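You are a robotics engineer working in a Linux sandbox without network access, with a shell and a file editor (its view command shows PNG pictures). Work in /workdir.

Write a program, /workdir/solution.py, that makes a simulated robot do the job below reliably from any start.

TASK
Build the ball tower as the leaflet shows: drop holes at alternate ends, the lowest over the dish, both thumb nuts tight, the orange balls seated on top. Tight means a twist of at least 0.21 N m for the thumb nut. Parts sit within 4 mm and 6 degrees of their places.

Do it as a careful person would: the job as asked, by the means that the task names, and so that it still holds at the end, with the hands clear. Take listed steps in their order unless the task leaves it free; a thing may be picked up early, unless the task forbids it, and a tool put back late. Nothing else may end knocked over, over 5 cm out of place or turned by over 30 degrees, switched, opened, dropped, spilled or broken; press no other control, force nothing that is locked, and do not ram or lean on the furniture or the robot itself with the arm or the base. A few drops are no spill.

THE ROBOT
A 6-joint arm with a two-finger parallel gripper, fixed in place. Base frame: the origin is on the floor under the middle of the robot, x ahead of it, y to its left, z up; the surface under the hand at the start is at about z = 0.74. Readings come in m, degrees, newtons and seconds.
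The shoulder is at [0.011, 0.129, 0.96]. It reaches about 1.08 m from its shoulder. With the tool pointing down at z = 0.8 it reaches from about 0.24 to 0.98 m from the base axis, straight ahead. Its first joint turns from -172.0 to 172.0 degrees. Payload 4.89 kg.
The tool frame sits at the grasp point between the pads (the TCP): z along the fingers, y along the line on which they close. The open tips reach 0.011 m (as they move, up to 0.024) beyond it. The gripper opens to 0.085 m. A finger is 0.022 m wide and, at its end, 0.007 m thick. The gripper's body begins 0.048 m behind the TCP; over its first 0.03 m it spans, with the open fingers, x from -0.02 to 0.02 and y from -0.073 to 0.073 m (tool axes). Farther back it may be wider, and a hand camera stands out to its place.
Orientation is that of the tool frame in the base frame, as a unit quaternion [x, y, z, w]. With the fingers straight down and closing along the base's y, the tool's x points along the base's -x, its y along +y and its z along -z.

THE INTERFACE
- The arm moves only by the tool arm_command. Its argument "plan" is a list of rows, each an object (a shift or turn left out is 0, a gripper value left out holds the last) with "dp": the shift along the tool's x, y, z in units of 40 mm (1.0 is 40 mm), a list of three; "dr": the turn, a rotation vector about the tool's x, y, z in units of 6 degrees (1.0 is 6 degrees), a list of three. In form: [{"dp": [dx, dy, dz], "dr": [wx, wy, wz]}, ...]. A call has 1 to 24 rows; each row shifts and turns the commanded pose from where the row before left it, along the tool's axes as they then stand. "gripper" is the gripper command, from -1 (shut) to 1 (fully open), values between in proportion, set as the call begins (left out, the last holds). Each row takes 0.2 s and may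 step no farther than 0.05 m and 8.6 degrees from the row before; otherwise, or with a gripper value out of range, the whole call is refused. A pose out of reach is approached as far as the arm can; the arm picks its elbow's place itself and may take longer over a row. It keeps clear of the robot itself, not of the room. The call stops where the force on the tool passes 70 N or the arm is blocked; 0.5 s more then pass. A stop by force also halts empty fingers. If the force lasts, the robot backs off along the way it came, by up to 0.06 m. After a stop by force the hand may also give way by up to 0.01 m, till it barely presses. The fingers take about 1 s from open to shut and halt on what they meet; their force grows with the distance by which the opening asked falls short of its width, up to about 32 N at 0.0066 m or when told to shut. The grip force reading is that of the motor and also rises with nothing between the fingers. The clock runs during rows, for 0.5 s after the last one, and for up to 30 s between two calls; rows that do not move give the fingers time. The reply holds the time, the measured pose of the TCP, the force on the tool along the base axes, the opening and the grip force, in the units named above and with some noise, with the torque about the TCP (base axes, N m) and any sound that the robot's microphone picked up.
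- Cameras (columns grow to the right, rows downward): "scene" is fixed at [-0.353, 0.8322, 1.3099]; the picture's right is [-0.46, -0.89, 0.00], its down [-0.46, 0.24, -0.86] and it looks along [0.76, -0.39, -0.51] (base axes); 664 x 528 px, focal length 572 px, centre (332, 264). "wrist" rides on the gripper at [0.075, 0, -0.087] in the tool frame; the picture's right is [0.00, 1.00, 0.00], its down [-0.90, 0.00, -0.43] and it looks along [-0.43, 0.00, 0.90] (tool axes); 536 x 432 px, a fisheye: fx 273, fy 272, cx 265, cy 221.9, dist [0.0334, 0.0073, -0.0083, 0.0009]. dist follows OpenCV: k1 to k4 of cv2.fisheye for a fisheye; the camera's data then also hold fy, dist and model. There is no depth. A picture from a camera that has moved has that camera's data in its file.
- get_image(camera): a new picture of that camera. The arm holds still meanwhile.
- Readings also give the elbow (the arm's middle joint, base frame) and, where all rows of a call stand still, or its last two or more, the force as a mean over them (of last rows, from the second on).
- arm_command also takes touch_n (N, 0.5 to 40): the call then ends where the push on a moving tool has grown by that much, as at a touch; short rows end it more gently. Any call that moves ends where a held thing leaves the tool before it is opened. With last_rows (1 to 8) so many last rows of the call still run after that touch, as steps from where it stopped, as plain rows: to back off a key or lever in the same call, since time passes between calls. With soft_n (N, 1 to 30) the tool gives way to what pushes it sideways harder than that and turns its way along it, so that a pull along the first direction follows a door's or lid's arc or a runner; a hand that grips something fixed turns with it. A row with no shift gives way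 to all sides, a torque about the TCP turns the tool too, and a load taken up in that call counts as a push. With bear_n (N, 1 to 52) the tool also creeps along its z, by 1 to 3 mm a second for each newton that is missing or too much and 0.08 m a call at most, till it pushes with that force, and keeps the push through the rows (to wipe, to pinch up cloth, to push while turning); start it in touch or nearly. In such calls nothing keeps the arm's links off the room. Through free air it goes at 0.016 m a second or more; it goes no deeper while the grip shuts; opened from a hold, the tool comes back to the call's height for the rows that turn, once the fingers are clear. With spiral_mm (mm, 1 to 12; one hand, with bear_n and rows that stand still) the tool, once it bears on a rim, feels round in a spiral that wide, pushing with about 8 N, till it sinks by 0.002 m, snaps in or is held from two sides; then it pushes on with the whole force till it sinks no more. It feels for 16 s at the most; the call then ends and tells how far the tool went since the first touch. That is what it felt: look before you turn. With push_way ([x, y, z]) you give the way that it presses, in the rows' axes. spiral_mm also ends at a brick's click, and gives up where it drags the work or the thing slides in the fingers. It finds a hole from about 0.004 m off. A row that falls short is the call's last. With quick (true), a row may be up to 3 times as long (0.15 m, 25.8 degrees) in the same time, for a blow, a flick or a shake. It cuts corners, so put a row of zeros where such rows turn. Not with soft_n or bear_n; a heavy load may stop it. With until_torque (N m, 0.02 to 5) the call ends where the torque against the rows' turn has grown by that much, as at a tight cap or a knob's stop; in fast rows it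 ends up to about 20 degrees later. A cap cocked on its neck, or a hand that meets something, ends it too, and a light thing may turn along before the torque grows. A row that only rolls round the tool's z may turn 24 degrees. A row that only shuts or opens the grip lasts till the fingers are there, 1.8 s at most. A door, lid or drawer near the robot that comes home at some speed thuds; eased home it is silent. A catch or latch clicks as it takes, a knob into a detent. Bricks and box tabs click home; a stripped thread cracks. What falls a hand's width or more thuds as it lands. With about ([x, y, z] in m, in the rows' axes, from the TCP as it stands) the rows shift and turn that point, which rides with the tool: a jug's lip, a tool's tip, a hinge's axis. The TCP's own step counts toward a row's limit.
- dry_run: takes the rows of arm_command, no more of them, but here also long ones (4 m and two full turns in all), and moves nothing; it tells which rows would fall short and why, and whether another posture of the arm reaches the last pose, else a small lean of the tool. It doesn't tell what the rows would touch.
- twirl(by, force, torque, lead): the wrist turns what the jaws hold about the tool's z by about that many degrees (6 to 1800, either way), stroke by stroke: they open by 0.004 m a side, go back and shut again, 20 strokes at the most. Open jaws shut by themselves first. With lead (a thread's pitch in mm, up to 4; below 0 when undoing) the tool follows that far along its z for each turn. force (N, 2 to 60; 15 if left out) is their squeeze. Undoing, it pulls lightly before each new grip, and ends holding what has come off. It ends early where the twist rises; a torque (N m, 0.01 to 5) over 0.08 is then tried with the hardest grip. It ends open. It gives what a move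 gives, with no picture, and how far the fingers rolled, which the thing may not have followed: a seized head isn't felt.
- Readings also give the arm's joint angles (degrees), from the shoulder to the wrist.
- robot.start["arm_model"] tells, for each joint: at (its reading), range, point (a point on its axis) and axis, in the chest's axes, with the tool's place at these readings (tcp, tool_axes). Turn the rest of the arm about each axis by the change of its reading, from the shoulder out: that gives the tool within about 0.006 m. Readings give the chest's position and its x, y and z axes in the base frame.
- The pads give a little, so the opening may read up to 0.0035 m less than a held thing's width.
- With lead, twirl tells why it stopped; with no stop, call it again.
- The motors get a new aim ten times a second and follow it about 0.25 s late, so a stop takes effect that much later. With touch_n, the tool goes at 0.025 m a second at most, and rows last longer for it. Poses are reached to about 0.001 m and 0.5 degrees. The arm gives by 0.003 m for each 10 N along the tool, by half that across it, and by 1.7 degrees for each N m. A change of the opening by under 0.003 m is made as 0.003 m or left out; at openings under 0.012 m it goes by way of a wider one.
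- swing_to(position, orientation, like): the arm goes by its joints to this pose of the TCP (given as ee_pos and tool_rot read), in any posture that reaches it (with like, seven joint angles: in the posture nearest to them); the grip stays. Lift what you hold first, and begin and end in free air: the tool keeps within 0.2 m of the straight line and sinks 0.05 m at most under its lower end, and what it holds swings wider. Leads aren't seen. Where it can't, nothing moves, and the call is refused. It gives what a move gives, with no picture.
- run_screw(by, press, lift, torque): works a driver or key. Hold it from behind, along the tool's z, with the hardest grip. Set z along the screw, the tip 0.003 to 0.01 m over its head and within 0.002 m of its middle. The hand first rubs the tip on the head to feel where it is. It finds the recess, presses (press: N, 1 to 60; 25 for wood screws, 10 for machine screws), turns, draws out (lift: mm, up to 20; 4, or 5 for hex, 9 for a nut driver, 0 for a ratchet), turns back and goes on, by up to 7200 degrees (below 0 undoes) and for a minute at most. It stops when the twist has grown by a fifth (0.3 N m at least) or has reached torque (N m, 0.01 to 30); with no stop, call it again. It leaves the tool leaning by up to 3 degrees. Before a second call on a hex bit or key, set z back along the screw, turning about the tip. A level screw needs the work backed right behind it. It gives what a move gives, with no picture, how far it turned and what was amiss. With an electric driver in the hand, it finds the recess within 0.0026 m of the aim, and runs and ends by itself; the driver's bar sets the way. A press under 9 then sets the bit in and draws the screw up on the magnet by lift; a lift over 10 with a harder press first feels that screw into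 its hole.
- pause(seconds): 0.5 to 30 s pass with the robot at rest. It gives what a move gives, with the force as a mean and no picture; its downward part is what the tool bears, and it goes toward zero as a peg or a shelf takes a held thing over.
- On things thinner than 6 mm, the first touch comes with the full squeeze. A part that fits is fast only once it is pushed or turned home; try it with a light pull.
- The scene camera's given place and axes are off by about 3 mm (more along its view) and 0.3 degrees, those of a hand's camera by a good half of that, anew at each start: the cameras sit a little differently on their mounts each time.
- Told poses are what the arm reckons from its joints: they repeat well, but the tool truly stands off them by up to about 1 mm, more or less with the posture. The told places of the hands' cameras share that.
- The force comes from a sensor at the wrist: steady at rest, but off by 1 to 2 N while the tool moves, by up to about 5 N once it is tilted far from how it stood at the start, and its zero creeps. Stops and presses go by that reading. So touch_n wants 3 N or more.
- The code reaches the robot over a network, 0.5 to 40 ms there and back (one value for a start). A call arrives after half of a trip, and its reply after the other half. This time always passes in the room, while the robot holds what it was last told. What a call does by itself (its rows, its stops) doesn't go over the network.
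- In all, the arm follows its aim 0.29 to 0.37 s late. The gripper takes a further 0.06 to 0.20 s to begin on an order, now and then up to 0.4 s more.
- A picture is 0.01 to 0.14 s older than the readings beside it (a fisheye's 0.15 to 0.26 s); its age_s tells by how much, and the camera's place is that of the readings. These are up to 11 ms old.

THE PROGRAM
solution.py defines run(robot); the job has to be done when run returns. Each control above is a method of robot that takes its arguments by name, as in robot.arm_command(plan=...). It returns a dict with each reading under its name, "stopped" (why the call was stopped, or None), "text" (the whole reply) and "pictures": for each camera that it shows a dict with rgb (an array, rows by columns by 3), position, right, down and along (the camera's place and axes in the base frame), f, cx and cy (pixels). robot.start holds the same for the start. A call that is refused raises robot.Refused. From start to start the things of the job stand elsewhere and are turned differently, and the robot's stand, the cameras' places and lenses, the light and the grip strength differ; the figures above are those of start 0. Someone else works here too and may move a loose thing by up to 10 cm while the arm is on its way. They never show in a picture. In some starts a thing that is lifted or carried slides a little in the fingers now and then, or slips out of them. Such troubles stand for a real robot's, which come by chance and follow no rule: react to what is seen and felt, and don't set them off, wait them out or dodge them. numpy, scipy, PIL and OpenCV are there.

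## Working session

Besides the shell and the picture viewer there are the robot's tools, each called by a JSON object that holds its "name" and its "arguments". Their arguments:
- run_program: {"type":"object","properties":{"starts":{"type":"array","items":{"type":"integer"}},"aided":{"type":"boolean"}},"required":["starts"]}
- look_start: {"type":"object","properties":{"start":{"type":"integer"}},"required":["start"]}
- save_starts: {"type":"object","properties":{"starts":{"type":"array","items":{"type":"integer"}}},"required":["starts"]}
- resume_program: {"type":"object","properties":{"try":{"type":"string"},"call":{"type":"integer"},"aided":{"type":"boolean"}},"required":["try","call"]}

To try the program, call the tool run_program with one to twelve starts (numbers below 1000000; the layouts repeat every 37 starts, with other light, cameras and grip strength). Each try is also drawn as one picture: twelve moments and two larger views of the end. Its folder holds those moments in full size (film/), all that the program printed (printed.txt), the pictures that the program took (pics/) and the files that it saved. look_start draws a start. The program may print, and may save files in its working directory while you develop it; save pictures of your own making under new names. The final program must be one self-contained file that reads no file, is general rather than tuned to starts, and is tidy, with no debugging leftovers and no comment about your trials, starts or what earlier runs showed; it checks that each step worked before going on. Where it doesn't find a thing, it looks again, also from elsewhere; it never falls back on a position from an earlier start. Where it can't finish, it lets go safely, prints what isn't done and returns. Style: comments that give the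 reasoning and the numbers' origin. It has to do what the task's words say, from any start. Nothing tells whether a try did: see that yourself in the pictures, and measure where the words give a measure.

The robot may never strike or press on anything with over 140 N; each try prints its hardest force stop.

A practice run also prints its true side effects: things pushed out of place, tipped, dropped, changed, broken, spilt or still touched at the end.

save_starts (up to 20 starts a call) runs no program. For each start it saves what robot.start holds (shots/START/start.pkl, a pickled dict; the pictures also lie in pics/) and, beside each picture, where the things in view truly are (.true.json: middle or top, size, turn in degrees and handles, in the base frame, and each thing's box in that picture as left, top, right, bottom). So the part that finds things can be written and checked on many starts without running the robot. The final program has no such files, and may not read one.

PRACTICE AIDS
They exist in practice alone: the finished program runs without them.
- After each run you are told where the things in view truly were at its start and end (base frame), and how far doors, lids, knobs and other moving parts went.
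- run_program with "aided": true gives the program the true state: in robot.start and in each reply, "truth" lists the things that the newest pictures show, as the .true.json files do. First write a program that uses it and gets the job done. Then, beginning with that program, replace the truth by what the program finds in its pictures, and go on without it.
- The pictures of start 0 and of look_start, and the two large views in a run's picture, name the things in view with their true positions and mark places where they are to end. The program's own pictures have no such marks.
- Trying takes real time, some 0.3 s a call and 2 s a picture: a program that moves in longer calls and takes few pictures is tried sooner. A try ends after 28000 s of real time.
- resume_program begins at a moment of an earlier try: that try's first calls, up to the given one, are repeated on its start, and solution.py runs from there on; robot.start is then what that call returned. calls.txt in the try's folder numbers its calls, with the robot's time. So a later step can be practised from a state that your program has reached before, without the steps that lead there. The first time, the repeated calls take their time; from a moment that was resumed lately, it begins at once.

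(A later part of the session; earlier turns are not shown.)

```bash
cd /workdir && cat src/f_work.py
```

```text
# --------------------------------------------------------------------------------------
# Looking, travelling, picking up and putting down
# --------------------------------------------------------------------------------------

class Worker:
    """The arm, its camera and what is known of the bench."""

    def __init__(self, robot):
        self.robot, self.arm = robot, Arm(robot)
        self.kin, self.bench = self.arm.kin, Bench(self.arm.kin)
        self.mount = Mount(robot.start["pictures"]["wrist"], self.arm.p, self.arm.frame)
        self.held = self.grip = None        # the part in the fingers, in the tool's frame, and how

    def look(self):
        picture = self.robot.get_image(camera="wrist")["pictures"]["wrist"]
        return View(picture, self.arm.p, self.arm.gap, self.mount)

    def bulk(self, gap):
        """Balls that cover the hand and what it holds."""
        balls = list(hand_balls(gap))
        if self.held and self.held.kind in ROUND:
            radius, height = ROUND[self.held.kind]
            balls.append([*self.held.centre, np.hypot(radius, height / 2)])
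        elif self.held:
            balls += [[*self.held.at(x, 0, self.held.height / 2), 0.021] for x in np.linspace(-0.108, 0.108, 11)]
        return np.array(balls)

    def check_hold(self):
        """The pads give by up to 3.5 mm; fingers that are closer than that hold nothing."""
        if self.held and self.arm.gap < self.grip.width - 0.0045:
            name, self.held = self.held.name, None
            say(self, 'LOST at', self.arm.p, end=' ')
            raise Mishap("the %s is not in the fingers" % name)

    def move(self, point, frame=None, **options):
        """In a straight line. False if it ended at a touch."""
        arrived = self.arm.line(point, frame, **options)
        if self.held and not arrived:
            self.arm.wait(2)
        self.check_hold()
        return arrived

    def follow(self, path, **options):
        if not self.arm.through(path, **options):
            why = self.arm.stopped
            self.arm.wait(2)
            self.check_hold()
            raise Mishap("the arm was " + why)

    def carry_low(self, point, frame):
        """Carries the held part just above the things on the table, to a pose or to a roomy place near it.

        Should it slip out there, it lands gently and the right way up.
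        """
        arm, bench = self.arm, self.bench
        balls, solids, ends = self.bulk(arm.gap), bench.solids(), np.array([arm.q, self.kin.joints(point, frame)[0]])
        middle, length = frame @ self.held.centre, frame @ self.held.frame[:, 0] * (self.held.kind in BOXES)
        spots = np.vstack([bench.table_spots - middle, arm.p]) * [1, 1, 0] + arm.p[2] * UP
        under = spots + middle + np.linspace(-0.11, 0.11, 5)[:, None, None] * length
        costs = (np.linalg.norm((spots - point)[:, :2], axis=1) + 0.2 * np.linalg.norm(spots - arm.p, axis=1)
                 + 2 * np.maximum(0, 0.04 - bench.margin(under, solids).min(0))
                 + 3 * np.maximum(0, 0.08 - bench.margin(under, [bench.base.solid()]).min(0)))
        goals = [point] * int(point[2] < TRAVEL - 0.15)
        while len(goals) < 25 and costs.min() < costs[-1] - 0.02:
            goals.append(spots[np.argmin(costs)])
            costs[:-1][np.linalg.norm(spots[:-1] - goals[-1], axis=1) < 0.035] = np.inf
        for goal in goals:
            for path in level_paths(self.kin, arm.p, arm.frame, goal, frame):
                # The clutter's height is not known for sure, so the way does not lead over it.
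                points, frames = self.kin.pose(path)
                centres = points[:, None] + np.einsum("nij,mj->nmi", frames, balls[:, :3])
                room = np.min(bench.room(centres) - balls[:, 3] + np.maximum(0, centres[..., 2] - TABLE - 0.1), 1)
                if (room.min() >= min(0, room[0]) and is_clear(self.kin, path, balls, solids, ends)
                        and route(self.kin, path[-1], ends[1], balls, solids)):
                    say(self, 'low', round(1000 * np.linalg.norm(goal - arm.p)), round(1000 * np.hypot(*(goal - point)[:2])), end=' ')
                    return self.follow(path, step=0.021 if self.held.kind == "ball" else 0.042)

    def travel(self, point, frame, gap=None, still=3):
        """To a pose by a clear way. False if there is none."""
        arm, goal = self.arm, self.kin.joints(point, frame)[0]
        if np.isnan(goal[0]):
            return False
        if self.held and arm.p[2] < TRAVEL - 0.15:
            self.carry_low(point, frame)
        stops = route(self.kin, arm.q, goal, self.bulk(max(gap or 0, arm.gap)), self.bench.solids())
        if stops is None:
            return False
        for q in stops:
            if q is goal or np.abs(q - goal).max() > 1 and np.abs(q - arm.q).max() > 1:
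                self.follow(joint_line(arm.q, q), still=still * (q is goal), gap=gap)
        self.check_hold()
        return True

    def go(self, point, frame, **options):
        if not self.travel(point, frame, **options):
            raise Mishap("there is no clear way to %s" % np.round(point, 2))

    def view_from(self, point, azimuth):
        """A list with the picture from this place, or an empty one if the hand cannot get there."""
        if not self.travel(point, hand_frame(azimuth), gap=None if self.held else OPEN):
            return []
        view = self.look()
        return [view.without(self.held.carried(view.tcp, view.frame).solid()) if self.held else view]

    def sweep(self, rings):
        """Pictures from above, on arcs round the robot that face where the scene camera is aimed."""
        scene = self.robot.start["pictures"]["scene"]
        middle = self.kin.polar(scene["position"] + scene["along"] * (0.85 - scene["position"][2]) / scene["along"][2])[1]
        return [view for radius, azimuths in rings for azimuth in middle + np.array(azimuths)
                for view in self.view_from(self.kin.at(radius, azimuth, TRAVEL), azimuth + 180)]

    def views_of_base(self):
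        base = self.bench.base
        azimuths = sorted(base.yaw + np.arange(4) * 90, key=lambda a: wrap(a - 180 - self.kin.polar(base.origin)[1]))
        return [view for azimuth in azimuths
                for view in self.view_from(base.origin + 0.285 * UP - 0.02 * heading(azimuth), azimuth)]

    def views_round(self, point):
        """Three pictures of the table about a point."""
        radius, azimuth = self.kin.polar(point)
        radius = np.clip(radius, 0.42, 0.8)
        places = [(radius, azimuth - 4 / radius), (radius - 0.1, azimuth), (radius, azimuth + 4 / radius)]
        return [view for place in places for view in self.view_from(self.kin.at(*place, TRAVEL), place[1] + 180)]

    def survey(self):
        """Finds the kit, and on the way how the camera really sits on the hand."""
        bench = self.bench
        self.move([*self.arm.p[:2], TRAVEL])
        views = []
        for rings in SWEEPS:
            views += self.sweep(rings)
            # Till the mount is known, two views do not agree, so each thing is fitted in one.
            large = find({"leaflet": 2, "base": 1, "board": 1, "ramp": 4, "bar": 1}, views, [], agreeing=1)
            if any(part.kind == "base" for part in large):
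                break
        else:
            raise Failed("the tower's base is nowhere to be seen")
        bench.base = Tower(next(part for part in large if part.kind == "base"))
        bench.things = [part for part in large if part.kind != "base"]
        rolled = self.views_of_base()
        calibrate([(part, steepest(views, part.centre, 4) + steepest(rolled, part.centre, 4))
                   for part in large if part.kind != "leaflet"], self.mount)
        views += rolled
        bench.base = fit(bench.base, steepest(views, bench.base.centre, 4))
        bench.things = find({**KIT, "base": 0, "leaflet": 2, "board": 1}, views, [bench.base])
        bench.note_clutter(views)

    def find_base(self):
        """Looks for the base where it was, else about that place, else all over the bench. Gives the pictures."""
        bench = self.bench
        views = self.views_of_base()
        for look_further in (lambda: [], lambda: self.views_round(bench.base.origin), lambda: self.sweep(SWEEPS[0])):
            views += look_further()
            for guess in [bench.base] + (find({"base": 1}, views, []) if views else []):
                tower = copy.copy(bench.base)
                tower.origin, tower.frame = guess.origin, guess.frame
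                seen_in = steepest(views, tower.centre, 4)
                tower = fit(tower, seen_in) if seen_in else None
                if tower and tower.match > 0.5:
                    bench.base = tower
                    return views
        raise Failed("the tower's base is nowhere to be seen")

    def review(self, views):
        """Forgets the parts that these pictures show to be gone, and looks for all that are missing."""
        bench, base = self.bench, self.bench.base
        past_tower = [view.without(base.stack_solid()) for view in views]
        for part in list(bench.things):
            seen_in = [view for view in steepest(past_tower, part.centre) if unit(view.eye - part.centre)[2] > 0.85]
            if part.kind in KIT and len(seen_in) == 3 and refit(part, seen_in).match < 0.35:
                say(self, 'gone', part.name, refit(part, seen_in).match)
                bench.things.remove(part)
        # What is not on the table may have fallen onto the base or onto another part.
        for on_top in (False, True) if views else ():
            known = bench.things + base.parts() + [base]
            kinds = [part.kind for part in known]
            missing = {kind: count - kinds.count(kind) for kind, count in KIT.items()
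                       if count > kinds.count(kind) and (kind in ROUND or not on_top)}
            if missing:
                supports = [part for part in known if on_top and part.kind in KIT and part.kind in BOXES and not part.lying]
                found = find(missing, views if on_top else past_tower, known, supports=supports)
                # One on a rod is not loose.
                bench.things += [part for part in found if min(rod.distance(part.centre) for rod in base.solids()[:2]) > 0]
                say(self, 'missing', missing, 'found', [(p.name, p.centre * 1000, int(p.lying), round(p.match, 2)) for p in found])

    def loose(self, name):
        """The loose parts of this name; if none is known, the bench is searched."""
        for rings in [None] + SWEEPS:
            if rings:
                self.review(self.sweep(rings))
            parts = [part for part in self.bench.things if part.name == name]
            if parts:
                return parts
        raise Failed("no %s is to be seen" % name)

    def fit_held(self, view):
        """Measures how the part sits in the fingers now: it may have slid, or swung about the pads."""
        rest = self.held.carried(view.tcp, view.frame)
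        pads = view.tcp + 0.015 * view.frame[:, 2]
        scales = np.diag([0.005, 0.001, 0.0015, 1.0, 3.0, 0.5])
        freedom = np.hstack([scales[:, :3] @ view.frame.T, scales[:, 3:] @ view.frame.T])
        best = fit(rest, [view], freedom, pivot=pads)
        if best.match < 0.6:
            # A part that was gripped askew may also have turned square to the pads.
            axis, closing = rest.frame[:, 2], view.frame[:, 1]
            skew = np.degrees(np.arcsin(axis @ closing)) * unit(np.cross(closing, axis))
            squares = (0, 1) if np.linalg.norm(skew) > 3 else (0,)
            for square, sink, swing in itertools.product(squares, (0, 0.004, 0.008, 0.013, -0.006, -0.013), (0, 6, -6, 13, -13, 21, -21)):
                guess = rest.moved(np.append(-sink * UP, swing * closing + square * skew), pads)
                other = fit(guess, [view], freedom, pivot=pads)
                best = other if other.match > best.match + 0.08 else best
        d = best.in_tool(view.tcp, view.frame)
        say(self, 'held', best.match, (d.centre - self.held.centre) * 1000, turn_between(self.held.frame, d.frame) @ self.held.frame.T, end=' ')
        self.held = best.in_tool(view.tcp, view.frame)
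        return best

    def take(self, part, grip):
        """Picks a part up and lifts it clear of the table."""
        arm = self.arm
        self.go(grip.point + HOVER * UP, grip.frame, gap=grip.opening)
        views = [self.look()]
        seen = refit(grip.part, views)
        if part.lying and seen.match < 0.5:
            # Seen aslant, a lying spacer has no gleam, only a faint outline.
            seen = fit(grip.part, views)
        self.bench.things.remove(part)
        say(self, 'take', part.name, 'L' * int(part.lying), np.degrees(np.arcsin(grip.frame[2, :2])).round(), seen.match, (seen.centre - part.centre)[:2] * 1000, end=' ')
        if seen.match < (0.2 if part.lying else 0.4):
            raise Mishap("the %s is not where it was" % part.name)
        point, frame = hand_pose(grip.held, seen)
        if not self.move(point, frame, step=0.005, touch_n=7) and arm.p[2] > point[2] + 0.002:
            self.bench.failed_grips.append(grip)
            raise Mishap("the fingers came down on something beside the %s" % part.name)
        # Asked for 10 mm less than the width, the fingers press with their full force.
        arm.wait(4, gap=max(0, grip.width - 0.01))
        self.grip, self.held = grip, seen.in_tool(arm.p, arm.frame)
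        self.held.origin[1] -= self.held.at(grip.spot)[1]
        say(self, 'gap', arm.gap * 1000, arm.reply['grasp_force'], end=' ')
        self.move(point + HOVER * UP, step=0.012, still=3)
        self.fit_held(self.look())

    def let_go(self, rise):
        self.held = None
        self.arm.wait(4, gap=self.grip.opening)
        closing = self.arm.frame[:, 1]
        self.move(self.arm.p + rise * (UP - closing[2] * closing), step=0.015, still=3)

    def put_down(self, spots):
        """Stands the held part on the table, at one of these spots."""
        arm, bench = self.arm, self.bench
        spot, _ = bench.best_pose(self.held, spots, self.grip.opening, HOVER)
        point, frame = hand_pose(self.held, spot)
        self.go(point + HOVER * UP, frame)
        self.move(point - 0.006 * UP, frame, step=0.004, touch_n=4)
        if arm.p[2] > point[2] + 0.007:
            bench.table_spots = bench.table_spots[np.linalg.norm(bench.table_spots - spot.origin, axis=1) > 0.06]
            raise Mishap("something is in the way of putting the %s down" % spot.name)
        say(self, 'put', (arm.p[2] - point[2]) * 1000)
        self.let_go(HOVER)
        bench.things.append(spot)

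    def bring_near(self, parts, grip_for):
        """Stands one of these parts on a spot where grip_for finds a grip for it.

        A lying one that is too hemmed in for that is first laid on a roomier spot.
        """
        bench = self.bench
        for tilt, part in itertools.product((0, 90), parts):
            if tilt and not part.lying:
                continue
            usable = (spot for twins in itertools.islice(bench.free_spots(part, tilt), 25) for spot in twins if tilt or grip_for(spot))
            spots = [way for spot in itertools.islice(usable, 3 if part.kind in ROUND else 8) for way in turned_ways(spot)]
            grip = spots and choose_grip(bench, part, loose_grips(part),
                                         lambda held, gap: bench.best_pose(held, spots, gap, HOVER, but=part)[1])
            if grip:
                self.take(part, grip)
                self.put_down(spots)
                return
        raise Failed("the %s lies where the hand cannot get at it" % parts[0].name)
```

```bash
cd /workdir && cat src/g_build.py src/z_run.py t/dev.py t/e9.py
```

```text
# --------------------------------------------------------------------------------------
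# The steps of the leaflet
# --------------------------------------------------------------------------------------

def leaflet_places():
    """Where each part belongs, in the base's own frame and in the leaflet's order."""
    level = BOXES["base"][2]
    places = [Part("dish", [DROP_X, 0, level])]
    for count, name in enumerate(RAMPS):
        places += [Part("spacer", [x, 0, level]) for x in (-ROD_X, ROD_X)]
        level += ROUND["spacer"][1]
        places.append(Part("ramp", [0, 0, level], turn([0, 0, 180 * count]), name))
        level += BOXES["ramp"][2]
    places.append(Part("bar", [0, 0, level]))
    level += BOXES["bar"][2]
    places += [Part("nut", [x, 0, level]) for x in (-ROD_X, ROD_X)]
    places += [Part("ball", [x, 0, level - 0.004]) for x in SEATS_X]
    return places + [Part("funnel", [FUNNEL_X, 0, level - 0.008])]


# How well a part's outline has to match for it to count as in its place.
SEEN = {"dish": 0.5, "spacer": 0.36, "ramp": 0.5, "bar": 0.5, "nut": 0.36, "ball": 0.4, "funnel": 0.52}


def raised(place, height):
    """The same place, with the part's underside at this height above the floor."""
    return Part(place.kind, [*place.origin[:2], height - TABLE], place.frame, place.name)


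class Builder(Worker):
    """Builds the tower. Places are parts given in the base's own frame, so they follow the base."""

    def target(self, place):
        return place.carried(self.bench.base.origin, self.bench.base.frame)

    def pose(self, place, up=0.0):
        """Where the hand has to be for the held part to be so far above its place."""
        point, frame = hand_pose(self.held, self.target(place))
        return point + up * UP, frame

    def height_over(self, place):
        return self.arm.p[2] - self.pose(place)[0][2]

    def fetch(self, place, rise):
        """Takes a part for this place. Gives the place, turned to suit the arm."""
        bench, targets = self.bench, turned_ways(self.target(place))

        def grip_for(part):
            return choose_grip(bench, part, firm_grips(part), lambda held, gap: bench.best_pose(held, targets, gap, rise)[1])

        for _ in range(4):
            parts = sorted(self.loose(place.name), key=lambda part: (part.lying, self.kin.polar(part.origin)[0]))
            # One that has fallen onto the tower would be built in under the next level.
            parts = [part for part in parts if floor_under(part.centre, [bench.base]) > TABLE] or parts
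            for part in parts:
                grip = grip_for(part)
                if grip:
                    self.take(part, grip)
                    return bench.best_pose(self.held, targets, grip.opening, rise)[0].in_tool(bench.base.origin, bench.base.frame)
            self.bring_near(parts, grip_for)
        raise Failed("the %s cannot be gripped so that it can be built in" % place.name)

    def sight(self, place, up):
        """Measures the held part and the tower in the same pictures, so that the camera's errors cancel."""
        views = []
        # A long part would hide the rods, so it is held to one side of them and then to the other.
        for aside in (0.045, -0.045) if place.kind in BOXES else (0,):
            point, frame = self.pose(place, up)
            if self.travel(point + aside * frame[:, 1], frame):
                view = self.look()
                views.append(view.without(self.fit_held(view).solid()))
        if not views:
            raise Mishap("there is no clear way to the tower with the %s" % place.name)
        base = fit(self.bench.base, views)
        say(self, 'sight', base.match, (base.origin - self.bench.base.origin)[:2] * 1000, end=' ')
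        if base.match < 0.47:
            raise Mishap("the base is not where it was")
        if place.kind in ("spacer", "ramp", "bar", "nut"):
            base.rods_only = True
            base = fit(base, views, ON_TABLE * [[0.03], [0.03], [0.01]], (2.5, 1.5, 1.5))
            say(self, base.match, end=' ')
            base.rods_only = False
        self.bench.base = base

    def settle(self, point, frame):
        """Puts the hand within 0.35 mm of a pose, or as near as it will go.

        The arm steps on a grid of 1 mm and 0.5 degrees. A short detour with the tool
        turned shifts that grid, so each return ends with another error.
        """
        arm = self.arm
        self.move(point, frame, step=0.011, still=2)
        for count in range(8):
            twist = turn_between(frame, arm.frame)[2] * (self.held.kind in BOXES)
            if np.hypot(*(arm.p - point)[:2]) + ROD_X * abs(np.radians(twist)) < 0.00035 + 0.00004 * count:
                break
            first, second = turn(3 * heading(137 * count)), turn(3 * heading(137 * count + 90))
            arm.follow([point + 0.012 * UP, point + 0.012 * UP, point + 0.003 * UP, point],
                       [first @ frame, second @ frame, frame, frame], still=2)
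        self.check_hold()
        say(self, 'settle', count, (arm.p - point)[:2] * 1000, twist, end=' ')

    def wriggle(self, down):
        """Presses the part down a little while its holes are drawn round and across the rods."""
        arm, steps = self.arm, np.arange(1, 17)
        points = arm.p + 0.001 * heading(45 * steps) * (steps < 16)[:, None] - down * np.minimum(1, steps / 8)[:, None] * UP
        twists = 0.5 * np.sin(np.radians(112.5 * steps)) * (self.held.kind in BOXES)
        arm.follow(points, turn(twists[:, None] * UP) @ arm.frame, still=2)
        self.check_hold()

    def ease(self, free_force):
        """Steps away from whatever presses on the part's side. The holes have 1 mm of play."""
        for _ in range(4):
            push = (self.arm.force - free_force) * [1, 1, 0]
            if np.linalg.norm(push) < 1.2:
                break
            self.move(self.arm.p + 0.001 * unit(push), still=3)
            say(self, 'ease', self.arm.force - free_force, end=' ')

    def lift_level(self):
        """Lifts the part 3 mm off what it has caught on, and gives the height of that.

        Caught at one end, a part swings in the fingers, so it is levelled about its higher end.
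        """
        arm = self.arm
        arm.wait(2)
        held = self.fit_held(self.look())
        caught = held.at(np.copysign(ROD_X, held.frame[2, 0]) * (held.kind in BOXES), 0, 0)
        spin = turn(np.degrees(np.cross(held.frame[:, 2], UP)))
        self.move(caught + spin @ (arm.p - caught) + 0.003 * UP, spin @ arm.frame, step=0.004, still=3)
        say(self, 'level', np.degrees(np.cross(held.frame[:, 2], UP)), (caught[2] - ROD_TOP) * 1000, end=' ')
        return caught[2]

    def work_down(self, place, mouth):
        """Lowers a part to its place, and frees it where it catches. False if it will not go in."""
        arm, seat = self.arm, self.target(place).origin[2]
        line, frame, free_force = arm.p, arm.frame, arm.force
        # Ledges are passed wriggling. Long parts always catch on the step below the thread, so it is one.
        ledges, catches = [THREAD_END] * (place.kind in BOXES), 0
        while catches < 7:
            # Rows drift by the error of the tool's axes, so the way is taken in stages of 40 mm.
            height = seat + self.height_over(place)
            ahead = [ledge + 0.002 for ledge in ledges if height - 0.04 < ledge < height - 0.001]
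            goal = max(ahead + [height - 0.04, seat - 0.003])
            arrived = self.move([*line[:2], arm.p[2] + goal - height], frame, step=0.004, touch_n=6, still=3)
            say(self, '\n   down', self.height_over(place) * 1000, arm.force - free_force, arrived, end=' ')
            if self.height_over(place) < 0.003:
                return True
            if arrived and np.hypot(*(arm.force - free_force)[:2]) > 1.2:
                self.ease(free_force)
                line = arm.p
            # Under more than a light load the rods only sway along with a wriggle.
            for _ in range(2 if ahead and arrived else 0):
                if (arm.force - free_force)[2] < 4:
                    self.wriggle(0.002)
            if not arrived or (arm.force - free_force)[2] > 4:
                catches += 1
                if self.lift_level() > mouth - 0.005:
                    if mouth in ledges:
                        break
                    ledges.append(mouth)
                self.ease(free_force)
                line, frame = arm.p, arm.frame
        return False

    def thread(self, place, mouth=ROD_TOP):
        """Brings the held part down over the rods, or into a hole whose mouth is at this height."""
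        arm, over = self.arm, raised(place, mouth)
        for offset in SEARCH:
            self.sight(over, 0.034)
            point, frame = self.pose(over, 0.005)
            self.settle(point + offset, frame)
            if self.work_down(place, mouth):
                return
            self.move([*arm.p[:2], point[2] + 0.03], step=0.005)
        raise Mishap("the %s does not go in" % place.name)

    def add_threaded(self, place):
        """A spacer, ramp or bar."""
        if place.kind == "spacer":
            # The palm would meet the rod's top, so a spacer slides the rest of the way by itself.
            place = raised(place, ROD_TOP - 0.062)
        rise = ROD_TOP - self.target(place).origin[2] + 0.025
        self.thread(self.fetch(place, rise))
        self.let_go(rise)

    def add_funnel(self, place):
        self.thread(self.fetch(place, 0.045), TABLE + self.bench.base.stack)
        self.let_go(0.045)

    def add_loose(self, place):
        """The dish or a ball: lowered till it rests."""
        rise = max(0.04, ROD_TOP + 0.02 - self.target(place).origin[2])
        place = self.fetch(place, rise)
        self.sight(place, rise)
        self.move(*self.pose(place, 0.016), step=0.005, touch_n=7, still=2)
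        self.move(*self.pose(place, -0.006), step=0.002, touch_n=3.5, still=2)
        say(self, 'rest', self.height_over(place) * 1000)
        self.let_go(rise)

    def add_nut(self, place):
        """The nut slides over the rod's tip down to the thread, and is twirled from there."""
        arm = self.arm
        self.thread(self.fetch(raised(place, THREAD_START), 0.018))
        # The pads centre the nut one way; the other way it is where it was last seen in them.
        nut = Part("nut", [*(arm.p + self.held.centre[0] * arm.frame[:, 0])[:2], THREAD_START])
        self.held = None
        arm.wait(3, gap=self.grip.opening)
        self.tighten(place, nut)

    def tighten(self, place, nut):
        """Twirls a nut that is on its rod till it is tight. The open fingers are round it or above it."""
        arm = self.arm
        # Twirling turns about the tool's axis, so that has to be the rod's.
        grip = Grip(nut, nut.origin, hand_frame(bearing(arm.frame[:, 0])), self.grip.width, 0.005, self.grip.opening)
        self.move(grip.point, grip.frame, step=0.005, touch_n=7, still=2)
        seated, rolled = grip.point[2] + self.target(place).origin[2] - nut.origin[2], 0
        # The pads slip at about 0.3 N m, so the last tries ask for little more than is needed.
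        for torque in (0.26, 0.26, 0.26, 0.26, 0.225, 0.225):
            lead = np.clip((arm.p[2] - seated) * 1000 / 3, 0.01, PITCH)
            reply = arm.note(self.robot.twirl(by=1080, force=30, torque=torque, lead=float(lead)))
            rolled += reply["fingers rolled"]
            say(self, '\n  twirl', rolled, (arm.p[2] - seated) * 1000, arm.stopped, end=' ')
            if arm.stopped:
                break
        tight = "torque asked" in (arm.stopped or "")
        self.let_go(0.04)
        if not tight:
            raise Mishap("a thumb nut does not come tight")

    def finish_nut(self, place, views):
        """Tightens a nut that these pictures show on its rod. False if there is none."""
        heights = np.linspace(self.target(place).origin[2], THREAD_START, 4)
        nut = max((self.seen_at(raised(place, height), views) for height in heights), key=lambda nut: nut.match)
        say(self, 'on rod', nut.match, nut.origin[2] * 1000)
        if nut.match < SEEN["nut"]:
            return False
        nut.origin[:2] = self.target(place).origin[:2]
        self.grip = choose_grip(self.bench, nut, firm_grips(nut), lambda held, gap: 0)
        if self.grip is None:
            raise Failed("the hand cannot get at a thumb nut on its rod")
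        self.go(self.grip.point + 0.04 * UP, self.grip.frame, gap=self.grip.opening)
        self.tighten(place, nut)
        return self.is_seated(place, [self.look()])

    def seen_at(self, place, views):
        """The part of this place as the pictures show it. If it is not within 3.5 mm, it does not match."""
        target = self.target(place)
        target.shape = "nut on rod" if place.kind == "nut" else place.kind
        seen = fit(target, views)
        say(self, '%.2f/%.1f' % (seen.match, np.linalg.norm(seen.origin - target.origin) * 1000), end=' ')
        seen.match *= np.linalg.norm(seen.origin - target.origin) < 0.0035
        return seen

    def is_seated(self, place, views):
        """Whether any of these pictures shows the part in its place."""
        say(self, '\n SEATED', place.name, end=' ')
        seated = any(self.seen_at(place, [view]).match > SEEN[place.kind] for view in views)
        say(self, '')
        return seated

    def add(self, place):
        {"spacer": self.add_threaded, "ramp": self.add_threaded, "bar": self.add_threaded,
         "nut": self.add_nut, "funnel": self.add_funnel}.get(place.kind, self.add_loose)(place)
        if not self.is_seated(place, [self.look()]):
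            raise Mishap("the %s is not to be seen in its place" % place.name)

    def bring_base_in(self):
        """Nuts are twirled with the hand upright, which it cannot be beyond 0.865 m. So a base that
        stands too far off is drawn nearer, by less than the 5 cm that things may move."""
        arm, bench, base = self.arm, self.bench, self.bench.base

        def far_rod(tower):
            return max(self.kin.polar(tower.at(x, 0, 0))[0] for x in (-ROD_X, ROD_X))

        def margin(change):
            edges = np.vstack([base.moved(t * change).at(base_outline(UP)[:, :3]) for t in (0.5, 1)])
            return bench.margin(edges, [part.solid() for part in bench.things]).min()

        if far_rod(base) < 0.866 or base.built:
            return
        azimuth = self.kin.polar(base.origin)[1]
        changes = [np.append(-pull * heading(azimuth + skew), [0, 0, spin])
                   for pull in (0.03, 0.037, 0.044) for skew in range(-40, 41, 10) for spin in range(-20, 21, 5)]
        change = min(changes, key=lambda change: far_rod(base.moved(change)) + abs(change[5]) / 1000
                     + 10 * max(0, 0.004 - margin(change)))
        say(self, 'base', change * [1000, 1000, 1, 1, 1, 1], margin(change), far_rod(base.moved(change)))
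        goal = base.moved(change)
        others = [part.solid() for part in bench.things]
        grip = choose_grip(bench, base, firm_grips(base),
                           lambda held, gap: bench.trouble(*hand_poses(held, [goal]), gap, 0.12, others + goal.solids())[0])
        if grip is None:
            raise Failed("the base stands too far off, and the hand cannot get at it")
        self.go(grip.point + 0.12 * UP, grip.frame, gap=OPEN)
        bench.base = fit(base, [self.look()])
        point, frame = hand_pose(grip.held, bench.base)
        if bench.base.match < 0.4 or not self.move(point, frame, step=0.005, touch_n=7):
            raise Mishap("the base is not where it was")
        arm.wait(4, gap=grip.width - 0.007)
        self.move(*hand_pose(grip.held, goal), step=0.004, still=2)
        arm.wait(4, gap=OPEN)
        self.move(arm.p + 0.12 * UP, step=0.015, still=3)
        bench.base = goal
        self.find_base()
        say(self, 'base', bench.base.match, (bench.base.origin - goal.origin) * 1000)

    def get_clear(self):
        """Straight up: off the rods, or away from the things on the table."""
        arm, base = self.arm, self.bench.base
        if not self.held:
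            arm.wait(3, gap=max(arm.gap, self.grip.opening if self.grip else 0))
        by_tower = base and np.hypot(*(arm.p - base.origin)[:2]) < 0.14
        arm.line([*arm.p[:2], max(arm.p[2], ROD_TOP + 0.06 if by_tower else TABLE + 0.1)], step=0.01, still=2)

    def empty_hand(self):
        if self.held:
            spots = [spot for twins in itertools.islice(self.bench.free_spots(self.held), 6) for spot in twins]
            self.put_down([way for spot in spots for way in turned_ways(spot)])

    def recover(self, place):
        """Gets the hand clear and empty and looks at the bench anew. True if the part is in place after all."""
        bench, spot = self.bench, self.arm.p
        self.get_clear()
        views = self.find_base()
        self.empty_hand()
        self.review(views + self.views_round(spot))
        bench.things = [part for part in bench.things if np.linalg.norm(part.origin - self.target(place).origin) > 0.004]
        if sum(part.kind == place.kind for part in bench.things + bench.base.built) == KIT[place.kind]:
            return False
        return self.finish_nut(place, views) if place.kind == "nut" else self.is_seated(place, views)

    def build_in(self, place):
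        for attempt in range(6):
            try:
                if not (attempt and self.recover(place)):
                    self.bring_base_in()
                    self.add(place)
                self.bench.base.built.append(place)
                return
            except Mishap as mishap:
                say(self, "\nMISHAP", mishap)
        raise Failed("the %s could not be built in" % place.name)

    def missing(self):
        """The places of the leaflet that are still to be filled."""
        built = self.bench.base.built if self.bench.base else []
        return [place for place in leaflet_places() if not any(np.allclose(place.origin, done.origin) for done in built)]

    def build(self):
        for _ in range(3):
            for place in self.missing():
                self.build_in(place)
            # What only rests on top may have been brushed off since it was put there.
            views, base = self.find_base(), self.bench.base
            base.built = [place for place in base.built if place.kind not in ("ball", "funnel") or self.is_seated(place, views)]
            if not self.missing():
                return
        raise Failed("a part does not stay on top of the tower")

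    def withdraw(self):
        """Puts down what is still in the fingers, and takes the hand up and away."""
        for _ in range(3):
            try:
                self.get_clear()
                self.empty_hand()
                self.go(self.kin.at(0.45, self.kin.polar(self.arm.p)[1], TRAVEL + 0.06), self.arm.frame)
                return
            except (Failed, self.robot.Refused):
                continue


def run(robot):
    builder = Builder(robot)
    try:
        builder.survey()
        builder.build()
        outcome = "The tower is built."
    except (Failed, robot.Refused) as reason:
        outcome = "Stopped: %s. Not built in: %s." % (reason, ", ".join(place.name for place in builder.missing()))
    builder.withdraw()
    print(outcome)

import pickle,glob,time,os
np.set_printoptions(legacy='1.25',precision=2,suppress=True,linewidth=200)
def loaded(robot,cls=Worker):
    """dev only: a worker with the saved survey of this start"""
    s=int(os.getcwd().split('start')[1].split('_')[0]); f=sorted(glob.glob('/workdir/runs/0[01][812]_start%d/log.pkl'%s))[-1]
    w=cls(robot); m,L=pickle.load(open(f.replace('log.pkl','found.pkl'),'rb')); L0=pickle.load(open(f,'rb'))[0]; w.mount=Mount(*L0[0][1:4]); w.mount.set(m)
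    F=[Part(k,o,fr,n) for k,o,fr,n,_ in L]; w.bench.base=Tower([p for p in F if p.kind=='base'][0]); w.bench.things=[p for p in F if p.kind!='base']
    V=[View(pic,p,gap,w.mount) for tag,pic,p,Fr,gap in L0 if tag in 'sb']; w.bench.note_clutter(V)
    w.arm.line([*w.arm.p[:2], TRAVEL]); return logged(w)
def dump(p): return p and (p.kind,p.origin,p.frame,p.name)
def state(w):
    b=w.bench; return dict(held=dump(w.held),base=dump(b.base),built=b.base and len(b.base.built),things=[dump(p) for p in b.things],mount=(w.mount.error,w.mount.told_place,w.mount.told_axes),
        grip=w.grip and dict(w.grip.__dict__,held=dump(w.grip.held),part=None),calls=w.robot.n,truth=w.robot.truth)
class Counted:
    def __init__(s,r): s.r=r; s.n=0; s.truth=None; s.start=r.start; s.Refused=r.Refused
    def __getattr__(s,k):
        f=getattr(s.r,k)
        def g(**a):
            r=f(**a); s.n+=1; s.truth=r.get('truth')
            for l in r['text'].split('\n'):
                if l.startswith(('heard','the ')) and not (l=='heard: thud' and 'gripper' in a and a['gripper']>-.5): print('[%s]'%l[:50],end=' ')
            return r
        return g
def logged(w):
    w.nv=0; look=w.look; w.robot=w.arm.robot=Counted(w.robot)
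    def lk(*a,**k):
        v=look(*a,**k); d=dict(v.data); d['rgb']=cv2.imencode('.png',d['rgb'])[1]
        pickle.dump((d,v.tcp,v.frame,w.arm.gap,state(w)),open('view%03d.pkl'%w.nv,'wb')); w.nv+=1
        if w.bench.map is not None and not os.path.exists('map.pkl'):
            b=w.bench; pickle.dump((b.map.corner,b.map.cell,b.map.height,np.float32(b.room_map),b.table_spots),open('map.pkl','wb'))
        return v
    w.look=lk; return w
def restore(w,folder,i):
    """dev only: the worker's knowledge as it was at picture i of a run"""
    st=pickle.load(open(folder+'/view%03d.pkl'%i,'rb'))[4]; b=w.bench; P=lambda d: d and Part(*d)
    w.mount.told_place,w.mount.told_axes=st['mount'][1:]; w.mount.set(st['mount'][0])
    b.base=Tower(P(st['base'])); b.base.built=leaflet_places()[:st['built']]; b.things=[P(d) for d in st['things']]; w.held=P(st['held'])
    if st['grip']: w.grip=Grip.__new__(Grip); w.grip.__dict__.update(st['grip']); w.grip.held=P(w.grip.held)
    b.map=TopView.__new__(TopView); b.map.supports=(); b.map.corner,b.map.cell,b.map.height,b.room_map,b.table_spots=pickle.load(open(folder+'/map.pkl','rb')); return w
def say(w,*a,end='\n'):
    print(*[round(float(x),2) if isinstance(x,float) else x for x in a],end=end if end!='\n' else ' | t%.0f c%d v%d\n'%(w.arm.reply['time_s'],w.robot.n,w.nv-1))
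class Again:
    """dev only: a robot whose start has the arm model also after a resume"""
    def __init__(s,robot):
        n=int(os.getcwd().split('start')[1].split('_')[0]); s.r=robot; s0=pickle.load(open('/workdir/shots/%d/start.pkl'%(n%37),'rb'))
        s.start={**s0,**robot.start,'pictures':s0['pictures']}
    def __getattr__(s,k): return getattr(s.r,k)

def run(robot):
    w=logged(Builder(robot)); t0=time.process_time()
    try:
        w.survey(); say(w,'survey',w.mount.error*[1e3,1e3,1e3,1,1,1],' '.join('%s%s%d'%(p.name[:3],'L'*int(p.lying),100*p.match) for p in w.bench.things))
        w.build(); res='DONE'
    except Failed as e:
        res='FAILED %s'%e; say(w,res); w.look()
    w.withdraw()
    print(' '*3000); print(res,'cpu %.0f'%(time.process_time()-t0))
```

```bash
cd /workdir && cat t/o6.py; echo ------; cat off.py; echo ------; cat mock.py; echo -----; cat t/o8.py; echo ----; cat t/e8.py; cat t/e10.py; cat sub.py build.sh lg.sh
```

```text
import sys; sys.path.insert(0,'/workdir')
from off import *
import bt
def turned_outline(eye, profile):
    profile=np.array(profile); rows=[]; toward=bearing(eye)
    for (r0,z0),(r1,z1) in zip(profile,np.roll(profile,-1,0)):
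        if r0: rows.append(arc(z0*UP,r0,int(8+1200*r0)))
        if z1>z0:
            cosine=(r0+(eye[2]-z0)*(r1-r0)/(z1-z0))/max(np.hypot(*eye[:2]),1e-6)
            if abs(cosine)<1:
                for way in heading(toward+np.degrees(np.arccos(cosine))*np.array([1,-1])):
                    rows.append(segment(r0*way+z0*UP,r1*way+z1*UP,int((z1-z0)/.003)+1))
    rows=np.vstack(rows)
    body=cv2.fillPoly(np.zeros((160,160),np.uint8),[np.int32(profile*4000+[0,8])],1); body=cv2.erode(body,np.ones((3,3),np.uint8))
    sights=rows[:,None,:3]+np.linspace(.001,.055,55)[:,None]*unit(eye-rows[:,None,:3])
    r,z=np.int32(np.clip([np.hypot(sights[...,0],sights[...,1])*4000,sights[...,2]*4000+8],0,159))
    return rows[~body[z,r].any(1)]
def nutp(x): return np.array([(x[0],0),(x[1],0),(x[1],x[2]),(x[3],x[2]),(x[3],14),(x[0],14)])/1000
def funp(x): return np.array([(10.4,0),(x[0],0),(x[0],x[1]),(26,x[2]),(26,28),(23.4,28),(23.4,x[2]+1),(10.4,x[1]+1)])/1000
if __name__=='__main__':
    from scipy.optimize import minimize
    ims=[]
    V=[runview('038_start7',i) for i in (123,124,125)]+[runview('038_start3',i) for i in (113,115)]
    FR=lambda v: np.hstack([np.diag([.005,.001,.0001,1,3,.5])[:,:3]@v.frame.T,np.diag([.005,.001,.0001,1,3,.5])[:,3:]@v.frame.T])
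    def flip(p): return Part(p.kind,p.at(0,0,p.height),p.frame@turn([180,0,0]))
    v0=V[0]; H=flip(v0.held).in_tool(v0.tcp,v0.frame)
    for x in ([4.4,7.3,5,13.8],[4.4,7.3,6,13.8],[4.4,7.3,4,13.8],[4.2,7.8,5,13.8],[4.2,7,5,13.8],[4.2,7.5,6,13.8],[4.2,7.5,7,13.8]):
        bt.OUTLINES['nut']=lambda e: turned_outline(e,nutp(x)); P=[fit(H.carried(v.tcp,v.frame),[v],FR(v)) for v in V[:3]]
        print(x,[round(p.match,2) for p in P])
        if x[1:3]==[7.5,6]: ims+=[crop(draw(v,[p],5),v,p.centre,5,440,440) for v,p in zip(V,P)]
    v=runview('039_start39',2); bt.OUTLINES['funnel']=lambda e: turned_outline(e,funp([13,8,20]))
    for run,i,px in (('039_start39',2,(200,156)),('039_start43',2,(333,181)),('039_start39',20,(333,131))):
        v=runview(run,i); G=np.stack(np.meshgrid(np.arange(0,1,.002),np.arange(0,1,.002),[.75]),-1).reshape(-1,3); c=G[np.argmin(np.linalg.norm(v.project(G)-px,axis=1))]
        p=fit(resting('funnel',c,0,180),[v]); print(run,p.centre,p.match); ims.append(crop(draw(v,[p],7),v,p.centre,7,440,440))
    mont(ims,'v/a.png',3)
------
import pickle,glob
from bt import *
from tab2 import things
from mont import mont
np.set_printoptions(precision=2,suppress=True,linewidth=200)
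KIND={'tow':'base','cat':'dish','met':'spacer','red':'ramp','yel':'ramp','gre':'ramp','blu':'ramp','top':'bar','ora':'ball'}
def truth_parts(s):
    out=[]
    for t in things(s%37):
        k=KIND[t['name'][:3]]; c=np.array(t['centre'])
        if t['tilt']>45: continue
        z=TABLE if t['foot_top_z'][0]<0.743 else t['foot_top_z'][0]
        out.append(Part(k,[c[0],c[1],z],turn([0,0,t['yaw']]),t['name'].split()[0] if k=='ramp' else k))
    return out
def loadviews(s,run='008'):
    log,t=pickle.load(open(f'runs/{run}_start{s}/log.pkl','rb')); mount=Mount(); V=[]
    for tag,pic,p,F,gap in log:
        v=View(pic,p,gap,mount); v.tag=tag; V.append(v)
    return V,mount,t
def draw(view,parts,k=3,box=None,mask=False):
    im=view.data['rgb'][:,:,::-1].copy()
    if mask: im[view.free==0]=im[view.free==0]//2+np.array([90,0,60],np.uint8)
    im=cv2.resize(im,None,fx=k,fy=k,interpolation=cv2.INTER_CUBIC)
    for p in parts:
        rows=p.outline((view.eye-p.origin)@p.frame)
        for u in view.project(p.at(rows[:,:3])): cv2.circle(im,tuple(np.int32((u+.5)*k*8-4)),8,(255,255,0),-1,cv2.LINE_AA,3)
    if box is not None:
        c=(view.project(np.array(box[0]))+.5)*k; im=cv2.getRectSubPix(im,(box[1],box[2]),(float(c[0]),float(c[1])))
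    return im
def near_views(part,V,maxang=40):
    out=[]
    for v in V:
        d=v.eye-part.origin
        if np.degrees(np.arctan2(np.hypot(*d[:2]),d[2]))<maxang and v.shows(v.project(part.origin)): out.append(v)
    return out
def calviews(s,tags='sb'):
    V,mount,_=loadviews(s); mount.set(pickle.load(open('/tmp/mounts.pkl','rb'))[s])
    return [v for v in V if v.tag in tags]
def fitdims(make,x0,items,scale,reaches=(4,2.5,2,1.5,1.5,1.5,1.5)):
    """make(x)-> outline fn; items: (part, views); parts refit on the table"""
    x=np.array(x0,float); parts=[Part('tmp',p.origin,p.frame) for p,_ in items]; n=len(x)
    for reach in reaches:
        N=np.eye(n+3*len(parts))*.3; R=np.zeros(len(N)); ms=[]
        for i,(p,(_,W)) in enumerate(zip(parts,items)):
            idx=np.r_[:n,n+3*i:n+3*i+3]
            for v in W:
                def px(xx,pp):
                    return v.project(pp.at(make(xx)((v.eye-p.origin)@p.frame)[:,:3]))
                OUTLINES['tmp']=make(x); rows=make(x)((v.eye-p.origin)@p.frame)
                e=find_edges(p,v,reach)
                if not len(e[0]): continue
                sel=[np.argmin(np.linalg.norm(rows[:,:3]-q,axis=1)) for q in e[0]]
                p0=px(x,p); cols=[px(x+1e-3*scale*d,p) for d in np.eye(n)]+[px(x,p.moved(1e-3*w)) for w in ON_TABLE]
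                if any(c.shape!=p0.shape for c in cols): continue
                w=edge_weights(e,reach); J=np.column_stack([np.sum((c-p0)[sel]*e[1],1)/1e-3 for c in cols])*w[:,None]; r=np.sum((p0[sel]-e[2])*e[1],1)*w
                N[np.ix_(idx,idx)]+=J.T@J; R[idx]+=J.T@r
        d=-np.linalg.solve(N,R); x+=d[:n]*scale; parts=[p.moved(d[n+3*i:n+3*i+3]@ON_TABLE) for i,p in enumerate(parts)]
    OUTLINES['tmp']=make(x)
    return x,parts,np.array([match(p,W) for p,(_,W) in zip(parts,items)])
def surveys():
    out={}
    for f in sorted(glob.glob('/workdir/runs/01[12]_start*/log.pkl')): out[int(f.split('start')[1].split('/')[0])]=f
    return out
def rawviews(f):
    log,_=pickle.load(open(f,'rb')); mount=Mount(log[0][1],log[0][2],log[0][3]); V=[]
    for tag,pic,p,F,gap in log:
        v=View(pic,p,gap,mount); v.tag=tag; V.append(v)
    return V,mount
def report(s,F):
    T=things(s%37)
    def ok(p):
        t=min(T,key=lambda t:np.hypot(*(p.centre-t['centre'])[:2])); d=np.hypot(*(p.centre-t['centre'])[:2])
        if d>.005: return '?' if p.kind not in('board','leaflet','funnel','nut') else ''
        if p.kind in BOXES and abs(wrap(p.yaw-t['yaw']))>3 or p.kind=='ramp' and p.name not in t['name'] or p.kind in ROUND and abs(p.centre[2]-t['centre'][2])>.002: return '!'
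        return ''
    return ' '.join('%s%s%s%d'%(p.name[:3],'L'*int(p.lying),ok(p),100*p.match) for p in F)
def found(f):
    mount,L=pickle.load(open(f.replace('log.pkl','found.pkl'),'rb')); F=[]
    for k,o,fr,n,m in L: F.append(Part(k,o,fr,n)); F[-1].match=m
    return mount,F

def allsurveys():
    S=surveys(); S.update({s:f'/workdir/runs/008_start{s}/log.pkl' for s in (0,5,8,9,12,13,16,30)}); return S
def survey_data(s):
    f=allsurveys()[s]; V,mount=rawviews(f); m,F=found(f); mount.set(m); return [v for v in V if v.tag in 'sb'],F
def runview(run,i):
    pic,p,F,gap,st=pickle.load(open(sorted(glob.glob(f'/workdir/runs/{run}*/view%03d.pkl'%i),key=len)[0],'rb')); m=st['mount']; pic['rgb']=cv2.imdecode(pic['rgb'],1)
    M=Mount.__new__(Mount); M.told_place,M.told_axes=m[1:]; M.set(m[0]); v=View(pic,p,gap,M); v.st=st
    v.held=st['held'] and Part(*st['held']).carried(p,F); v.base=st['base'] and Tower(Part(*st['base'])); v.things=[Part(*d) for d in st['things']]
    if v.base: v.base.built=leaflet_places()[:st['built']]
    v.gap=gap; return v
def dots(im,view,P,k,col=(0,255,255)):
    for u in view.project(np.reshape(P,(-1,3))): cv2.circle(im,tuple(np.int32((u+.5)*k*8-4)),8,col,-1,cv2.LINE_AA,3)
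def crop(im,view,P,k,w,h):
    c=(view.project(np.array(P))+.5)*k; return cv2.getRectSubPix(im,(w,h),(float(c[0]),float(c[1])))
------
"""Planning only: an ideal robot and ideal eyes, on saved surveys."""
import sys,time,off,bt
from off import *
class Refused(Exception): pass
class Fake:
    Refused=Refused
    def __init__(s,st):
        s.start=st; s.kin=Kinematics(st); s.p=np.array(st['ee_pos']); s.F=Rotation.from_quat(st['tool_rot']).as_matrix(); s.gap=.085; s.t=0; s.w=None; s.worst=(1,1); s.n=0; s.q=None; s.notes=[]
    def reply(s,stopped=None):
        q=s.q if s.q is not None else s.kin.joints(s.p,s.F)[0]; s.n+=1
        return {'ee_pos':s.p.copy(),'tool_rot':Rotation.from_matrix(s.F).as_quat(),'joint angles':np.insert(q,2,0),'finger_gap':max(s.gap,s.w.grip.width) if s.w.grip else s.gap,'stopped':stopped,'contact_force':[0,0,0],'torque':[0,0,0],'time_s':s.t,'fingers rolled':1080,'grasp_force':0}
    def arm_command(s,plan,gripper=None,**k):
        if gripper is not None: s.gap=(gripper+1)/2*.085
        Q=[]
        for r in plan:
            dp=np.array(r.get('dp',[0,0,0]))*.04; dr=np.array(r.get('dr',[0,0,0]))*6
            if np.linalg.norm(dp)>.05 or np.linalg.norm(dr)>8.6: s.notes.append('REFUSED')
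            s.p=s.p+s.F@dp; s.F=s.F@turn(dr); s.t+=.2; q=s.kin.joints(s.p,s.F)[0]
            if np.isnan(q[0]): s.notes.append('short@'+s.w.now)
            else: s.q=q; Q.append(q)
        s.t+=.5
        if Q:
            h,a=clearance(s.kin,np.array(Q),hand_balls(max(s.gap,s.w.grip.width if s.w.grip else 0)),s.w.bench.base.solids()[:2]+[p.solid() for p in s.w.bench.things if p.kind=='leaflet'])
            if min(h.min(),a.min())<.002: s.notes.append('near %.0f/%.0f@%s'%(h.min()*1000,a.min()*1000,s.w.now))
        return s.reply()
    def twirl(s,**k): s.t+=150; s.p=s.p-.007*UP; return s.reply('the torque asked for')
class V:
    def without(s,p): return s
    glare=None
def same(part,*a,**k):
    r=part.moved(np.zeros(6)); r.match=1; return r
def play(s,verbose=False):
    Vs,F=survey_data(s); st=pickle.load(open(f'shots/{s%37}/start.pkl','rb')); r=Fake(st); w=Builder(r); r.w=w; r.low=[]; w.now='start'
    w.bench.base=Tower([p for p in F if p.kind=='base'][0]); w.bench.things=[p for p in F if p.kind!='base']; w.bench.note_clutter(Vs)
    def look():
        v=V(); v.tcp,v.frame=w.arm.p,w.arm.frame; return v
    w.look=look; w.find_base=lambda: w.views_of_base(); keep=bt.fit,bt.refit,bt.find; bt.fit=bt.refit=same; bt.find=lambda *a,**k:[]
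    def say(w,*a,**k):
        if a[0]=='low': r.low.append(a[1:])
        if a[0] in('base','\nMISHAP'): r.notes.append(' '.join(map(str,a)))
    bt.say=say
    take=w.take; add=w.add
    def t(part,grip):
        z=grip.frame[:,2]; lean=np.degrees(np.arcsin(grip.frame[2,0])); side=np.degrees(np.arcsin(grip.frame[2,1]))
        if verbose or abs(lean)>20 or abs(side)>1 or part.lying: r.notes.append('%s%s(%.0f,%.0f%s)'%(part.name[:4],'L'*int(part.lying),lean,side,'W'*(grip.width<.01)))
        take(part,grip)
    def a(place): w.now=place.name[:4]; add(place)
    pd=w.put_down
    def p(*a): r.notes.append('down'); pd(*a)
    w.take,w.add,w.put_down=t,a,p; t0=time.time(); w.arm.line([*w.arm.p[:2],TRAVEL])
    try: w.build(); res='ok'
    except Failed as e: res='FAILED '+str(e)
    finally: bt.fit,bt.refit,bt.find=keep
    notes=[n for i,n in enumerate(r.notes) if n not in r.notes[max(0,i-1):i]]
    print(s,'L%d'%(s%37),res,'%.0fs cpu%.0f'%(r.t,time.time()-t0),'low %d mean %d rest %d max %d'%(len(r.low),*np.mean(r.low,0),np.max(r.low,0)[1]),*notes,flush=True); return w
if __name__=='__main__':
    for s in (map(int,sys.argv[1:]) if sys.argv[1:] else sorted(allsurveys(),key=lambda s:s%37)): play(s)
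-----
import sys; sys.path.insert(0,'/workdir')
from off import *
import bt,mock
exec(open('t/dev.py').read())
def at(run,i):
    s=int(run.split('start')[1]); st=pickle.load(open(f'shots/{s%37}/start.pkl','rb')); r=mock.Fake(st); w=Builder(r); r.w=w; w.now=''
    restore(w,'runs/'+run,i); v=runview(run,i); r.p,r.F,r.gap=v.tcp,v.frame,v.gap; r.q=None; w.arm.note(r.reply()); return w
def plan(w,name):
    b=w.bench; m=np.uint8(np.clip(b.room_map/.05,0,1)*155+100*(b.room_map>0)); im=cv2.cvtColor(m,cv2.COLOR_GRAY2BGR)
    G=b.map.place(np.moveaxis(np.mgrid[:m.shape[0],:m.shape[1]],0,-1))
    for sol in b.solids(): im[sol.distance(G*[1,1,0]+sol.centre[2]*UP*(sol.top<.9)+.76*UP*(sol.top>=.9))<0]=(0,160,0)
    for p in b.table_spots: cv2.circle(im,tuple(b.map.index(p)[::-1].tolist()),1,(255,0,0),-1)
    cv2.circle(im,tuple(b.map.index(w.arm.p)[::-1].tolist()),6,(0,0,255),2); return cv2.resize(im[::-1,::-1],(620,620))
if __name__=='__main__':
    mont([plan(at(*a),'') for a in (('038_start0',78),('038_start3',78),('038_start3',104))],'v/a.png',3)
----

def run(robot):
    w=restore(logged(Builder(Again(robot))),'/workdir/runs/030_start39',17); arm=w.arm
    w.bench.base.built=leaflet_places()[:18]; b=w.bench.base
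    try: w.build()
    except Failed as e: say(w,'FAILED',e); w.look()
    b=w.bench.base
    for az in (b.yaw+90,b.yaw-90):
        for lean in (50,40,30):
            if w.travel(b.at(FUNNEL_X,0,0)+.245*UP+.09*heading(az),hand_frame(az+180,-lean)): w.look(); break

def run(robot):
    """dev: lets parts fall, to learn the poses they come to rest in"""
    w=loaded(robot,Builder); b=w.bench; s=int(os.getcwd().split('start')[1].split('_')[0]); rng=np.random.default_rng(s); high=s in (40,44)
    for name in ['funnel','nut','nut','dish','bar','red','green','ball']:
        try:
            for part in sorted([p for p in b.things if p.name==name and p.match>=0],key=lambda p:w.kin.polar(p.origin)[0]):
                spots=[x for tw in itertools.islice(b.free_spots(part),3) for x in tw]; spots=[y for x in spots for y in turned_ways(x)]
                grip=choose_grip(b,part,firm_grips(part) or [],lambda held,gap:b.best_pose(held,spots,gap,HOVER,but=part)[1])
                if grip: break
            if not grip: print(name,'no grip'); continue
            w.take(part,grip); spot,_=b.best_pose(w.held,spots,grip.opening,HOVER,but=part); p,F=hand_pose(w.held,spot)
            h=HOVER if not high else 0.15; d=heading(rng.uniform(0,360))
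            if high: F=F@turn([rng.uniform(-25,25),rng.uniform(-25,25)*(part.kind in ROUND),0])
            w.go(p+h*UP-0.04*d,F); w.held=None
            w.arm.line(p+h*UP+0.08*d,F,step=0.021 if name=='ball' else 0.04,gap=grip.opening,still=8)
            V=w.view_from(spot.origin*[1,1,0]+0.97*UP,w.kin.polar(spot.origin)[1]+180) or w.view_from(spot.origin*[1,1,0]+TRAVEL*UP,w.kin.polar(spot.origin)[1]+180)
            key={'funnel':'hopper','ball':'orange'}.get(name,name); T=[t for t in w.robot.truth if key in t['name']]
            t=T and min(T,key=lambda t:np.linalg.norm(t['centre']-spot.origin))
            say(w,'\nDROP',name,t and ((np.array(t['centre'])-spot.origin)*1000,t['centre'],t['yaw'],t['tilt']))
            if t: spot.origin[:2]=t['centre'][:2]; spot.frame=turn([0,0,t['yaw']])
            spot.match=-1; b.things.append(spot)
        except Failed as e: say(w,'FAILED',name,e); w.get_clear()
    w.sweep(SWEEPS[0]); say(w,'swept'); print(' '*3000); print('end')
def sub(p,*pairs):
    s=open(p).read()
    for a,b in pairs:
        if isinstance(a,tuple):
            i=s.index(a[0]); j=s.index(a[1],i) if a[1] else len(s); s=s[:i]+b+s[j:]
        else:
            assert s.count(a)==1,(p,a,s.count(a)); s=s.replace(a,b)
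    open(p,'w').write(s)
#!/bin/bash
# usage: build.sh tail.py  -> solution.py = src/*.py + tail
cd /workdir; cat src/[a-y]_*.py > bt.py; cat bt.py "$@" > solution.py; python3 -m py_compile solution.py
#!/bin/bash
# only the eventful lines of a run
./log.sh $1 0 400 2000 | python3 -c "
import sys,re
n=int('${2:-420}')
for l in sys.stdin:
    big=[m for m in re.findall(r'held [\d.]+ \[([^\]]*)\]',l) if max(abs(float(x)) for x in m.split())>2.2]
    if re.search(r'MISHAP|FAILED|heard|missing|gone|level|put|\[the|on rod|base \[|DONE',l) or big:
        l=re.sub(r'held ([\d.]+) \[([^\]]*)\] \[([^\]]*)\]',lambda m:m.group(0) if max(abs(float(x)) for x in (m.group(2)+' '+m.group(3)).split())>2.2 else 'h'+m.group(1),l)
        l=re.sub(r' down [-\d.]+ \[[^\]]*\](?! STOP)','',l); l=re.sub(r'settle \d \[[^\]]*\] [-\d.]+','st',l); l=re.sub(r'array|ease \[[^\]]*\]','',l)
        print(re.sub(' +',' ',l.rstrip())[:n])
"
```

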